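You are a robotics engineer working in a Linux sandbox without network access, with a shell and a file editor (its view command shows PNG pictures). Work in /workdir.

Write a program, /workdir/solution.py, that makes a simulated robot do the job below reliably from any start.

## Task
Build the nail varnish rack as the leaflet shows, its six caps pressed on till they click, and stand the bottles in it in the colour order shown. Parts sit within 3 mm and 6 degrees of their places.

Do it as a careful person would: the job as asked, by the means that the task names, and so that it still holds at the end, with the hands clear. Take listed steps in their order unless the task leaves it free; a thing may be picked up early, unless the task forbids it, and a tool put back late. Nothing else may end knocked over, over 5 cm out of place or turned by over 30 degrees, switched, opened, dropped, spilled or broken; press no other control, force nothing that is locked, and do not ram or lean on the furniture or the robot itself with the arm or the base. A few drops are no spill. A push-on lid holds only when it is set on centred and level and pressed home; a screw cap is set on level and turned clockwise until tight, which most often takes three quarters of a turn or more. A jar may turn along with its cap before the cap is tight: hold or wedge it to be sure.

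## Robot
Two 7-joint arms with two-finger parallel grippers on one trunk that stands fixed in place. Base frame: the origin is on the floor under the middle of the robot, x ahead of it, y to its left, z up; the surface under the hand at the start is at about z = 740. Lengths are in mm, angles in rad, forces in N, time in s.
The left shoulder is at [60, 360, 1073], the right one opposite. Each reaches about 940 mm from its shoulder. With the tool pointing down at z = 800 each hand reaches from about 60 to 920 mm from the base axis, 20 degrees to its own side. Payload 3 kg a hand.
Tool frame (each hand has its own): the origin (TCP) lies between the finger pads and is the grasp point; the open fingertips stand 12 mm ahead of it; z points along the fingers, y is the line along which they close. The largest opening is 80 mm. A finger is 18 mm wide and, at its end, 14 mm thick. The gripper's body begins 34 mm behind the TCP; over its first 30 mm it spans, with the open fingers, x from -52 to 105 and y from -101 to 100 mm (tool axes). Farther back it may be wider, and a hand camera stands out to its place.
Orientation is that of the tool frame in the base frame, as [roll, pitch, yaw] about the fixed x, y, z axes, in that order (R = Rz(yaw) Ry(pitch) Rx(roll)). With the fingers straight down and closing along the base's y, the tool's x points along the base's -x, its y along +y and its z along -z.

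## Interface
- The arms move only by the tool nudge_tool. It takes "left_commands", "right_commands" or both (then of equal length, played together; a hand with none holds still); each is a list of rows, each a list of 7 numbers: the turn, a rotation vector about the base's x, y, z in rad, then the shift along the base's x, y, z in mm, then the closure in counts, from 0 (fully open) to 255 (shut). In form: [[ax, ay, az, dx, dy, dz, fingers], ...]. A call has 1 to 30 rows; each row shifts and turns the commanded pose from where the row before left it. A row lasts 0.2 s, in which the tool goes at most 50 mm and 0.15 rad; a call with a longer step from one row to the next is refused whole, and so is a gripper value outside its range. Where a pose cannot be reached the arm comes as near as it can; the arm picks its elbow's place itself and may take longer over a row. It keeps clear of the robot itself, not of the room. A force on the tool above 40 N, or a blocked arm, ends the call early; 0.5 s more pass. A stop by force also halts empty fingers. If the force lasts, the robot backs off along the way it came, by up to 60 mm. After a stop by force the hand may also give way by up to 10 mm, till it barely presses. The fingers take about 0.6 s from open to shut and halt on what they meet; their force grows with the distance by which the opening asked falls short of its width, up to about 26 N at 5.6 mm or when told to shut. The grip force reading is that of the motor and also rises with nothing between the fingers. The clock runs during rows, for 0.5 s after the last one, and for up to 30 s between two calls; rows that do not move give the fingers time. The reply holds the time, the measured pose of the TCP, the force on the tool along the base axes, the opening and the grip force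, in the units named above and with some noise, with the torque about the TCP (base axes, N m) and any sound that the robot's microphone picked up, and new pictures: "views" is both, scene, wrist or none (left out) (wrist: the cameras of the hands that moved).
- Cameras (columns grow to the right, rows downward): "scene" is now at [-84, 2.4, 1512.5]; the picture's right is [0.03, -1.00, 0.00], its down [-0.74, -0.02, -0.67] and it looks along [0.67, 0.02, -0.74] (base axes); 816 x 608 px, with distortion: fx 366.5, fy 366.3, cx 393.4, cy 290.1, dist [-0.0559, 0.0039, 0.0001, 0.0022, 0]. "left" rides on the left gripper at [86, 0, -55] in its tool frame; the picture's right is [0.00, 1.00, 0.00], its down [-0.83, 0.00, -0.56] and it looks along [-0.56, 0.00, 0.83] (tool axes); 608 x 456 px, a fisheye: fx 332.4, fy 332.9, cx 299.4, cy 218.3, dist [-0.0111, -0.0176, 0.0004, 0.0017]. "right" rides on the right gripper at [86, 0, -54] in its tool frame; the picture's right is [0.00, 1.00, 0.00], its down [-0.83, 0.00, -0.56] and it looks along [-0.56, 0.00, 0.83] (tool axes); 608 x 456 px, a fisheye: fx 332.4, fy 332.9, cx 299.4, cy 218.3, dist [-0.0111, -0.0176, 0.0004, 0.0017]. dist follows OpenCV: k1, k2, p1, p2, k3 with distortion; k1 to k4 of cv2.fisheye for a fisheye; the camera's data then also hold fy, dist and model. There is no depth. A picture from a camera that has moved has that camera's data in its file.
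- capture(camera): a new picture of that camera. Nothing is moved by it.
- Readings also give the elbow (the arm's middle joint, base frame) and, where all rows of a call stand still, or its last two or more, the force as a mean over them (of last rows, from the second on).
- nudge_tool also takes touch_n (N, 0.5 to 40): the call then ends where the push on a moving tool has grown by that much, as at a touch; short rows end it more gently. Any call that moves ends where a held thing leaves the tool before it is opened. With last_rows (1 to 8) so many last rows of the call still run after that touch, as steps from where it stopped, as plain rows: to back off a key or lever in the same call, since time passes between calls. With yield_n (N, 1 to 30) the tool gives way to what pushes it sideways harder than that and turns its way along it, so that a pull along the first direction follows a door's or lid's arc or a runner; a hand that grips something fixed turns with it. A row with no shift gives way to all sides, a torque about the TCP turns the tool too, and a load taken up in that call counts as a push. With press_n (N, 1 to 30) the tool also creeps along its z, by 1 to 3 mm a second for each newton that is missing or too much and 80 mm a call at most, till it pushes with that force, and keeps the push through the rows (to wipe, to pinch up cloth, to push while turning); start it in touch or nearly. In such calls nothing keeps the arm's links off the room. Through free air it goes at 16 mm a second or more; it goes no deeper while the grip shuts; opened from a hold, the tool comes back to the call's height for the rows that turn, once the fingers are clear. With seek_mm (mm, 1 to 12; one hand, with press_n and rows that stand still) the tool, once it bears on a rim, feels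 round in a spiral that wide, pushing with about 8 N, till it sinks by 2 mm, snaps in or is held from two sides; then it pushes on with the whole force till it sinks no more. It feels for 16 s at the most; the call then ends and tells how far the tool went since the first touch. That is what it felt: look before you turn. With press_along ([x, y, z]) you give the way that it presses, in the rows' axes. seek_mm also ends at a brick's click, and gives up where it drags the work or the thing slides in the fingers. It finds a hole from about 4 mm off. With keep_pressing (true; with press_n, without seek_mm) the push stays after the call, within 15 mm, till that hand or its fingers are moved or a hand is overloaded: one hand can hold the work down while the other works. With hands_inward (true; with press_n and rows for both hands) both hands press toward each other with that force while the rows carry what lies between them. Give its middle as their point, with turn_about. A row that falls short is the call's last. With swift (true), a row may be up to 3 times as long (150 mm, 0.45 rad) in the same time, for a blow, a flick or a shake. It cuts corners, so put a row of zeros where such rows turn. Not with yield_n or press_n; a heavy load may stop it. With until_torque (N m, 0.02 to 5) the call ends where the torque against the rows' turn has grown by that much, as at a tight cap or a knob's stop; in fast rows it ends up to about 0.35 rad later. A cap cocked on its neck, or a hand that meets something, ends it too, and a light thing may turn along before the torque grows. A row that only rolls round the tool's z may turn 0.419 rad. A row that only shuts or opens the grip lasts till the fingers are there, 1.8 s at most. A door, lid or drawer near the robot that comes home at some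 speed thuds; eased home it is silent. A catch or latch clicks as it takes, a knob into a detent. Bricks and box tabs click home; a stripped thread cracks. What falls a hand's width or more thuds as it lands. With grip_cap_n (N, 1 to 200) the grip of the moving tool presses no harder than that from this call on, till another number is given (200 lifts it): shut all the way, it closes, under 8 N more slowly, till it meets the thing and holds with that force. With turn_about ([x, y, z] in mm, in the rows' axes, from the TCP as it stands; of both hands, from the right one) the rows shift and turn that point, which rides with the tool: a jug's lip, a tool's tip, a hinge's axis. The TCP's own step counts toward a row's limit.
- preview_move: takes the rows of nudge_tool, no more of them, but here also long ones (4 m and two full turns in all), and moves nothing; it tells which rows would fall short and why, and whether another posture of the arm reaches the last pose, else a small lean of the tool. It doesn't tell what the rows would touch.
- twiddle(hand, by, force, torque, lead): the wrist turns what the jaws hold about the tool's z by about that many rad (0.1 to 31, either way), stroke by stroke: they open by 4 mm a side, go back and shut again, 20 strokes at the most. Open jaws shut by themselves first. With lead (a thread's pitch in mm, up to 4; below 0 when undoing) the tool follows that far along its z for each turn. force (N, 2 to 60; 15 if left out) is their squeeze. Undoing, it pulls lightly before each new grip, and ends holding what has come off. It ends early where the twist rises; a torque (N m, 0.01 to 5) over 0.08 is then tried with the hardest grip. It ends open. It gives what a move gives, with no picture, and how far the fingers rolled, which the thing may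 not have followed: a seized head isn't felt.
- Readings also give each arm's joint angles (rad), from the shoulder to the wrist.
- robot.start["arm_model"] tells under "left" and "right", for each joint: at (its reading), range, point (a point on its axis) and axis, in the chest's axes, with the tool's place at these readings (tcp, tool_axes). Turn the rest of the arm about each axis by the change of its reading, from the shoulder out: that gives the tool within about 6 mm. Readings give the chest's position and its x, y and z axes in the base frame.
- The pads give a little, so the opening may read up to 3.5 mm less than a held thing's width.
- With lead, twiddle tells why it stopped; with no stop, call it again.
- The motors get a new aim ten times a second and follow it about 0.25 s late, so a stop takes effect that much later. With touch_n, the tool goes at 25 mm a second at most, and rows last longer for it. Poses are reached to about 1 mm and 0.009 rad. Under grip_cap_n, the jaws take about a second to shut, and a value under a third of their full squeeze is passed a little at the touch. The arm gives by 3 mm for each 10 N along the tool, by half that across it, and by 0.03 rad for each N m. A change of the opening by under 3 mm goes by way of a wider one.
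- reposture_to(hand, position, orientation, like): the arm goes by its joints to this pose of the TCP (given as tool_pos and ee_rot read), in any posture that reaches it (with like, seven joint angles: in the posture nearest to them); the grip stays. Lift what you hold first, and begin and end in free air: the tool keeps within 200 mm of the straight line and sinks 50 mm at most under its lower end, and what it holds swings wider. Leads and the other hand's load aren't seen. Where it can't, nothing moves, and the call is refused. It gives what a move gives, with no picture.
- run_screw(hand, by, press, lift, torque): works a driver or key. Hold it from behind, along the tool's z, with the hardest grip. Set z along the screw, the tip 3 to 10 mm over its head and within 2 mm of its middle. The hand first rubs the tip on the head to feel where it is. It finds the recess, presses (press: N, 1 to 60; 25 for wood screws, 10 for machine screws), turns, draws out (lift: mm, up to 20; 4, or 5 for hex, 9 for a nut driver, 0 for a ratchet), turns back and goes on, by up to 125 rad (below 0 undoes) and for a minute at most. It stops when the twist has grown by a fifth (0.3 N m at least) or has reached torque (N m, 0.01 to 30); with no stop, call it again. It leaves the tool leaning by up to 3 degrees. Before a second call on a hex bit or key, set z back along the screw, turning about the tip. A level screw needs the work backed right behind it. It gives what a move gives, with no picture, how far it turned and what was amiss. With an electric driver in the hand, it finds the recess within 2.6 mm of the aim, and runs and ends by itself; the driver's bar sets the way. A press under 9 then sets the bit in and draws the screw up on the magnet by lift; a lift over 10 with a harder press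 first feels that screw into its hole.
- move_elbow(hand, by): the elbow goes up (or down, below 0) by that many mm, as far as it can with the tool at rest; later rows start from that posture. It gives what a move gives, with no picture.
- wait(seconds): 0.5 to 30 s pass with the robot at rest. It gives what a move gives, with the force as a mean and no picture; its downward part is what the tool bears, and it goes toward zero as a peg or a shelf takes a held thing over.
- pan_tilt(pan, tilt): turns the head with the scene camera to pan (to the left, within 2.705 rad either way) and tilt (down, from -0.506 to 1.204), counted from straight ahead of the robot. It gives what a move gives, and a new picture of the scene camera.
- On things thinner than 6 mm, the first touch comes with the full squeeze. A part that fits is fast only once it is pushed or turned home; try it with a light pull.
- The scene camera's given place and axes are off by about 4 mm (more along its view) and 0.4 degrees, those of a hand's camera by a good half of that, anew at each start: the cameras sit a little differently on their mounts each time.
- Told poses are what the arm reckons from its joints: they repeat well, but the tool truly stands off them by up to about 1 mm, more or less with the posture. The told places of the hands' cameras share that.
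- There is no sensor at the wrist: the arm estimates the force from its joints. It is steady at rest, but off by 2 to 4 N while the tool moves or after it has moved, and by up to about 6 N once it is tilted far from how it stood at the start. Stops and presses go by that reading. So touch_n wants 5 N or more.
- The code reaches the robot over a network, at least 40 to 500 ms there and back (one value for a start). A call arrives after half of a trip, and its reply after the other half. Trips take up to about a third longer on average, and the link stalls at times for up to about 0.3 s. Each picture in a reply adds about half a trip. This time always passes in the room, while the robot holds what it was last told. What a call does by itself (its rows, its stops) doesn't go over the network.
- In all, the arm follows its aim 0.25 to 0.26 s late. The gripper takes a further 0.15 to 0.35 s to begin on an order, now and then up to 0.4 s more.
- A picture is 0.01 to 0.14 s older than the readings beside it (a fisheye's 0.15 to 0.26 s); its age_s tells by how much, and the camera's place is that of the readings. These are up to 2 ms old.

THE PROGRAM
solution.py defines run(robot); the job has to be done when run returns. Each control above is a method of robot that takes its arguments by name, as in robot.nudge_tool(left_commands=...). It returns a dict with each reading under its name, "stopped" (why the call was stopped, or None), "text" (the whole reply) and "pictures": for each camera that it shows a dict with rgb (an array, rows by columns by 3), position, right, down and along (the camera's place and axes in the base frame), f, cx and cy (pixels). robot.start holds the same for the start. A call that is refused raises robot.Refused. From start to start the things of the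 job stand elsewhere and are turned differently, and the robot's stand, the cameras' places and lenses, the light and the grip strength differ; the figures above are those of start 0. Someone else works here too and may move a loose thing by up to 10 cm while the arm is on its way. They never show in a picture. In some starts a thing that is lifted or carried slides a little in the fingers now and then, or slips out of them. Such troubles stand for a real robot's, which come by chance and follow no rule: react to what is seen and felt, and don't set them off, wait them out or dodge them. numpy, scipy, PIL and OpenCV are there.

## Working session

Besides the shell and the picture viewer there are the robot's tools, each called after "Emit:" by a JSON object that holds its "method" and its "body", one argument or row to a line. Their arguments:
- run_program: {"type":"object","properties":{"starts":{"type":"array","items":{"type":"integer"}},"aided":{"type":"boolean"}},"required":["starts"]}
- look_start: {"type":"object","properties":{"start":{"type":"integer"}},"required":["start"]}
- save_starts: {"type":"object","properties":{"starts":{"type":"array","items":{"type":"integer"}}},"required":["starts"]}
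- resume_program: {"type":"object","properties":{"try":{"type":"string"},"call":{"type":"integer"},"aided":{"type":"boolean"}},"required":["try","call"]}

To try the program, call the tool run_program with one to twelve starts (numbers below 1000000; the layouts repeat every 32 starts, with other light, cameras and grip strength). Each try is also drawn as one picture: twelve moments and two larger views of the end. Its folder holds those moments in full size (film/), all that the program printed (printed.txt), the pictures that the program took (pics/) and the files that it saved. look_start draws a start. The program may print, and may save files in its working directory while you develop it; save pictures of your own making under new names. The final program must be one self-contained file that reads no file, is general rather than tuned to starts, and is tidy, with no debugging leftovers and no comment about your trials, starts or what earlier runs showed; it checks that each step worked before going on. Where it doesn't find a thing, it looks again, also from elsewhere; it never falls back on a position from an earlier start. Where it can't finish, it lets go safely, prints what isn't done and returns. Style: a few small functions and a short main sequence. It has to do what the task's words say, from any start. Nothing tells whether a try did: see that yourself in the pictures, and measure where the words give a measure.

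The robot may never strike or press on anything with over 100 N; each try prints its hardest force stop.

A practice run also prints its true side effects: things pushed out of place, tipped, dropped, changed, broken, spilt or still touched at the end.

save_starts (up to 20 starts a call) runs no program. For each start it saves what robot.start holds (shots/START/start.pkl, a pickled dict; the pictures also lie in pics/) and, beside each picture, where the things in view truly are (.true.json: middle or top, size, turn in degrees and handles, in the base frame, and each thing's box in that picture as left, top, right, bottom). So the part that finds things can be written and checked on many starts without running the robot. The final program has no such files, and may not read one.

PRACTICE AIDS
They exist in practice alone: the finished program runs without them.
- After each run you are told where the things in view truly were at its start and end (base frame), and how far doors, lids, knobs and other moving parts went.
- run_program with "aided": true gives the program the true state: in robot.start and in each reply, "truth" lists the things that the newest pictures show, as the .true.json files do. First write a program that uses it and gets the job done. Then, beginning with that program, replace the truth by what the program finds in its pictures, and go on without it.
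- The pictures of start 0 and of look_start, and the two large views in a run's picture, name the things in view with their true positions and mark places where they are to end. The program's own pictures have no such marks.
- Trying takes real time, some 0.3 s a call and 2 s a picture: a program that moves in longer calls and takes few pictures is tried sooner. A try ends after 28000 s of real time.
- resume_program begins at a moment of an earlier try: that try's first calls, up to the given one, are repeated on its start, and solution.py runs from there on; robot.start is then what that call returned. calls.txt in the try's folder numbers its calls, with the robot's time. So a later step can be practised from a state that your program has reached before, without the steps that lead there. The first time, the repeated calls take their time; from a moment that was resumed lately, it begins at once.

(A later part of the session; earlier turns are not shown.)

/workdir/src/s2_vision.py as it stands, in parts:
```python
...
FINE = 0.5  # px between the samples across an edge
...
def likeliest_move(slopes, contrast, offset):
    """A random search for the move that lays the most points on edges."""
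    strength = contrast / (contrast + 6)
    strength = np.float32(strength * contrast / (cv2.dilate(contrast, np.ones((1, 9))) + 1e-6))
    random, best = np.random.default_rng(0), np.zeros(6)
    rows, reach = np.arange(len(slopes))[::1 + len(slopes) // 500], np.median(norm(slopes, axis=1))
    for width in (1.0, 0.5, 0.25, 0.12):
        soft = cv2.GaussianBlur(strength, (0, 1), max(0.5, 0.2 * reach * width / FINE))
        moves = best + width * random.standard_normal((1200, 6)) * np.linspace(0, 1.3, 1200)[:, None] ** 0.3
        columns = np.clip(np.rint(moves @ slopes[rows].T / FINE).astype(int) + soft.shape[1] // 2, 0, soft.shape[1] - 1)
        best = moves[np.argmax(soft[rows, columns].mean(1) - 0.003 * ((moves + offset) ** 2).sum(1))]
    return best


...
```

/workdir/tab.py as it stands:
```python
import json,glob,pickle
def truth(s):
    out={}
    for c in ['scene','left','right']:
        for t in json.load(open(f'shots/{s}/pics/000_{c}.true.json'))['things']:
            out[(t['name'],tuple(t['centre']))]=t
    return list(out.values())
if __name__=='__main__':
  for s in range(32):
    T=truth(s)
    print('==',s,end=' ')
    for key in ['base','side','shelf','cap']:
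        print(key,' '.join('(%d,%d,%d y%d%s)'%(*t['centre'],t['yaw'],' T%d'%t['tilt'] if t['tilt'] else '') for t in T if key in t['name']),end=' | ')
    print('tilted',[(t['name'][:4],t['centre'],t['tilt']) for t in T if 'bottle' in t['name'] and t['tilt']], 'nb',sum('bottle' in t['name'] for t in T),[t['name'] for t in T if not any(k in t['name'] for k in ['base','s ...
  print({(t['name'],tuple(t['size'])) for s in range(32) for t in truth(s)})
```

View /workdir/pics/a.png

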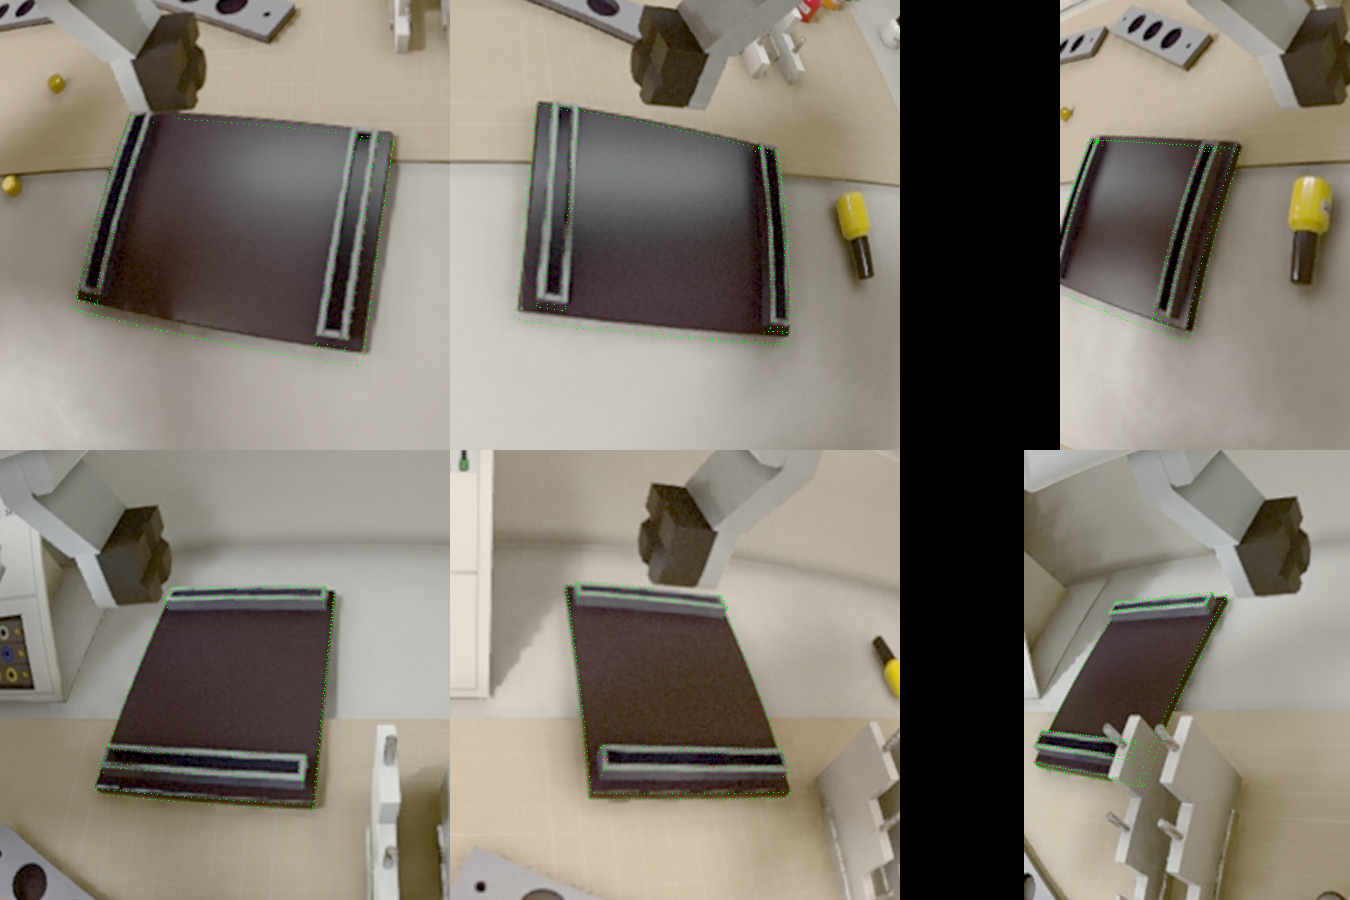

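```bash
cd /workdir && python3 - <<'E'
s=open('src/s2_vision.py').read()
old=s[s.index("    for width in (1.0, 0.5, 0.25, 0.12):"):s.index("        columns = np.clip")]
s=s.replace(old,'''    for blur in (0.3, 0.2, 0.15, 0.1, 0.07, 0.05, 0.03, 0.02):
        soft = cv2.GaussianBlur(strength, (0, 1), max(1.0, blur * reach / FINE))
        sizes = np.where(random.random((800, 6)) < 0.2 + 2 * blur, 1.6, 3 * blur) * np.linspace(0, 1, 800)[:, None] ** 0.5
        moves = best + sizes * random.standard_normal(sizes.shape)
''').replace("- 0.003 * ((moves + offset) ** 2).sum(1))]","* (1 - 0.008 * ((moves + offset) ** 2).sum(1)))]")
open('src/s2_vision.py','w').write(s)
E
python3 t.py
cat > t.py <<'E'
exec(open('dev/dv.py').read())
d=pickle.load(open('shots/0/start.pkl','rb')); m=d['arm_model']
print({h:(m[h].keys() if isinstance(m[h],dict) else m[h]) for h in m})
for h in HANDS: print(h,m[h]['range'])
print(d['text'][-300:])
E
python3 t.py
```

```text
[-1.1 -0.2 -0.1] yaw+0.4 tilt+1 (np.float64(0.57), np.float64(0.57), 0)
0.5735550476895962 [-1.  -0.2 -0.1] yaw+0.4 tilt+1
0.573521993954187 [-1.  -0.2 -0.1] yaw+0.4 tilt+1
0.574065146145156 [-1.  -0.2 -0.1] yaw+0.4 tilt+1
[ 1.2 -0.  -2.2] yaw+0.2 tilt+0 (np.float64(0.48), np.float64(0.54), 1)
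0.5353086230731222 [ 1.1 -0.2 -2. ] yaw+0.2 tilt+0
0.5358650605764872 [ 1.1 -0.2 -2. ] yaw+0.2 tilt+0
0.535971130713191 [ 1.1 -0.1 -2.1] yaw+0.2 tilt+0
{'left': dict_keys(['at', 'range', 'point', 'axis', 'slides', 'tcp', 'tool_axes']), 'right': dict_keys(['at', 'range', 'point', 'axis', 'slides', 'tcp', 'tool_axes'])}
left [[-2.86234, 2.86234], [-1.72788, 1.72788], [-2.86234, 2.86234], [0.10472, 3.03687], [-2.86234, 2.86234], [-0.57596, 3.12414], [-3.64774, 2.07694]]
right [[-2.86234, 2.86234], [-1.72788, 1.72788], [-2.86234, 2.86234], [0.10472, 3.03687], [-2.86234, 2.86234], [-0.57596, 3.12414], [-3.64774, 2.07694]]
.0, 0.0]
right_finger_gap: 80.0
right_grasp_force: 0.1
right_joint angles: [0.215, 0.225, 0.075, 1.915, -0.023, 1.002, 0.298]
right_elbow: [206.0, -322.2, 1362.9]
chest position: [0.0, -0.0, 1073.1]
chest axes: [[1.0, 0.0004, 0.0], [-0.0004, 1.0, 0.0], [0.0, 0.0, 1.0]]
head pan, tilt: [0.031, 0.831]
```

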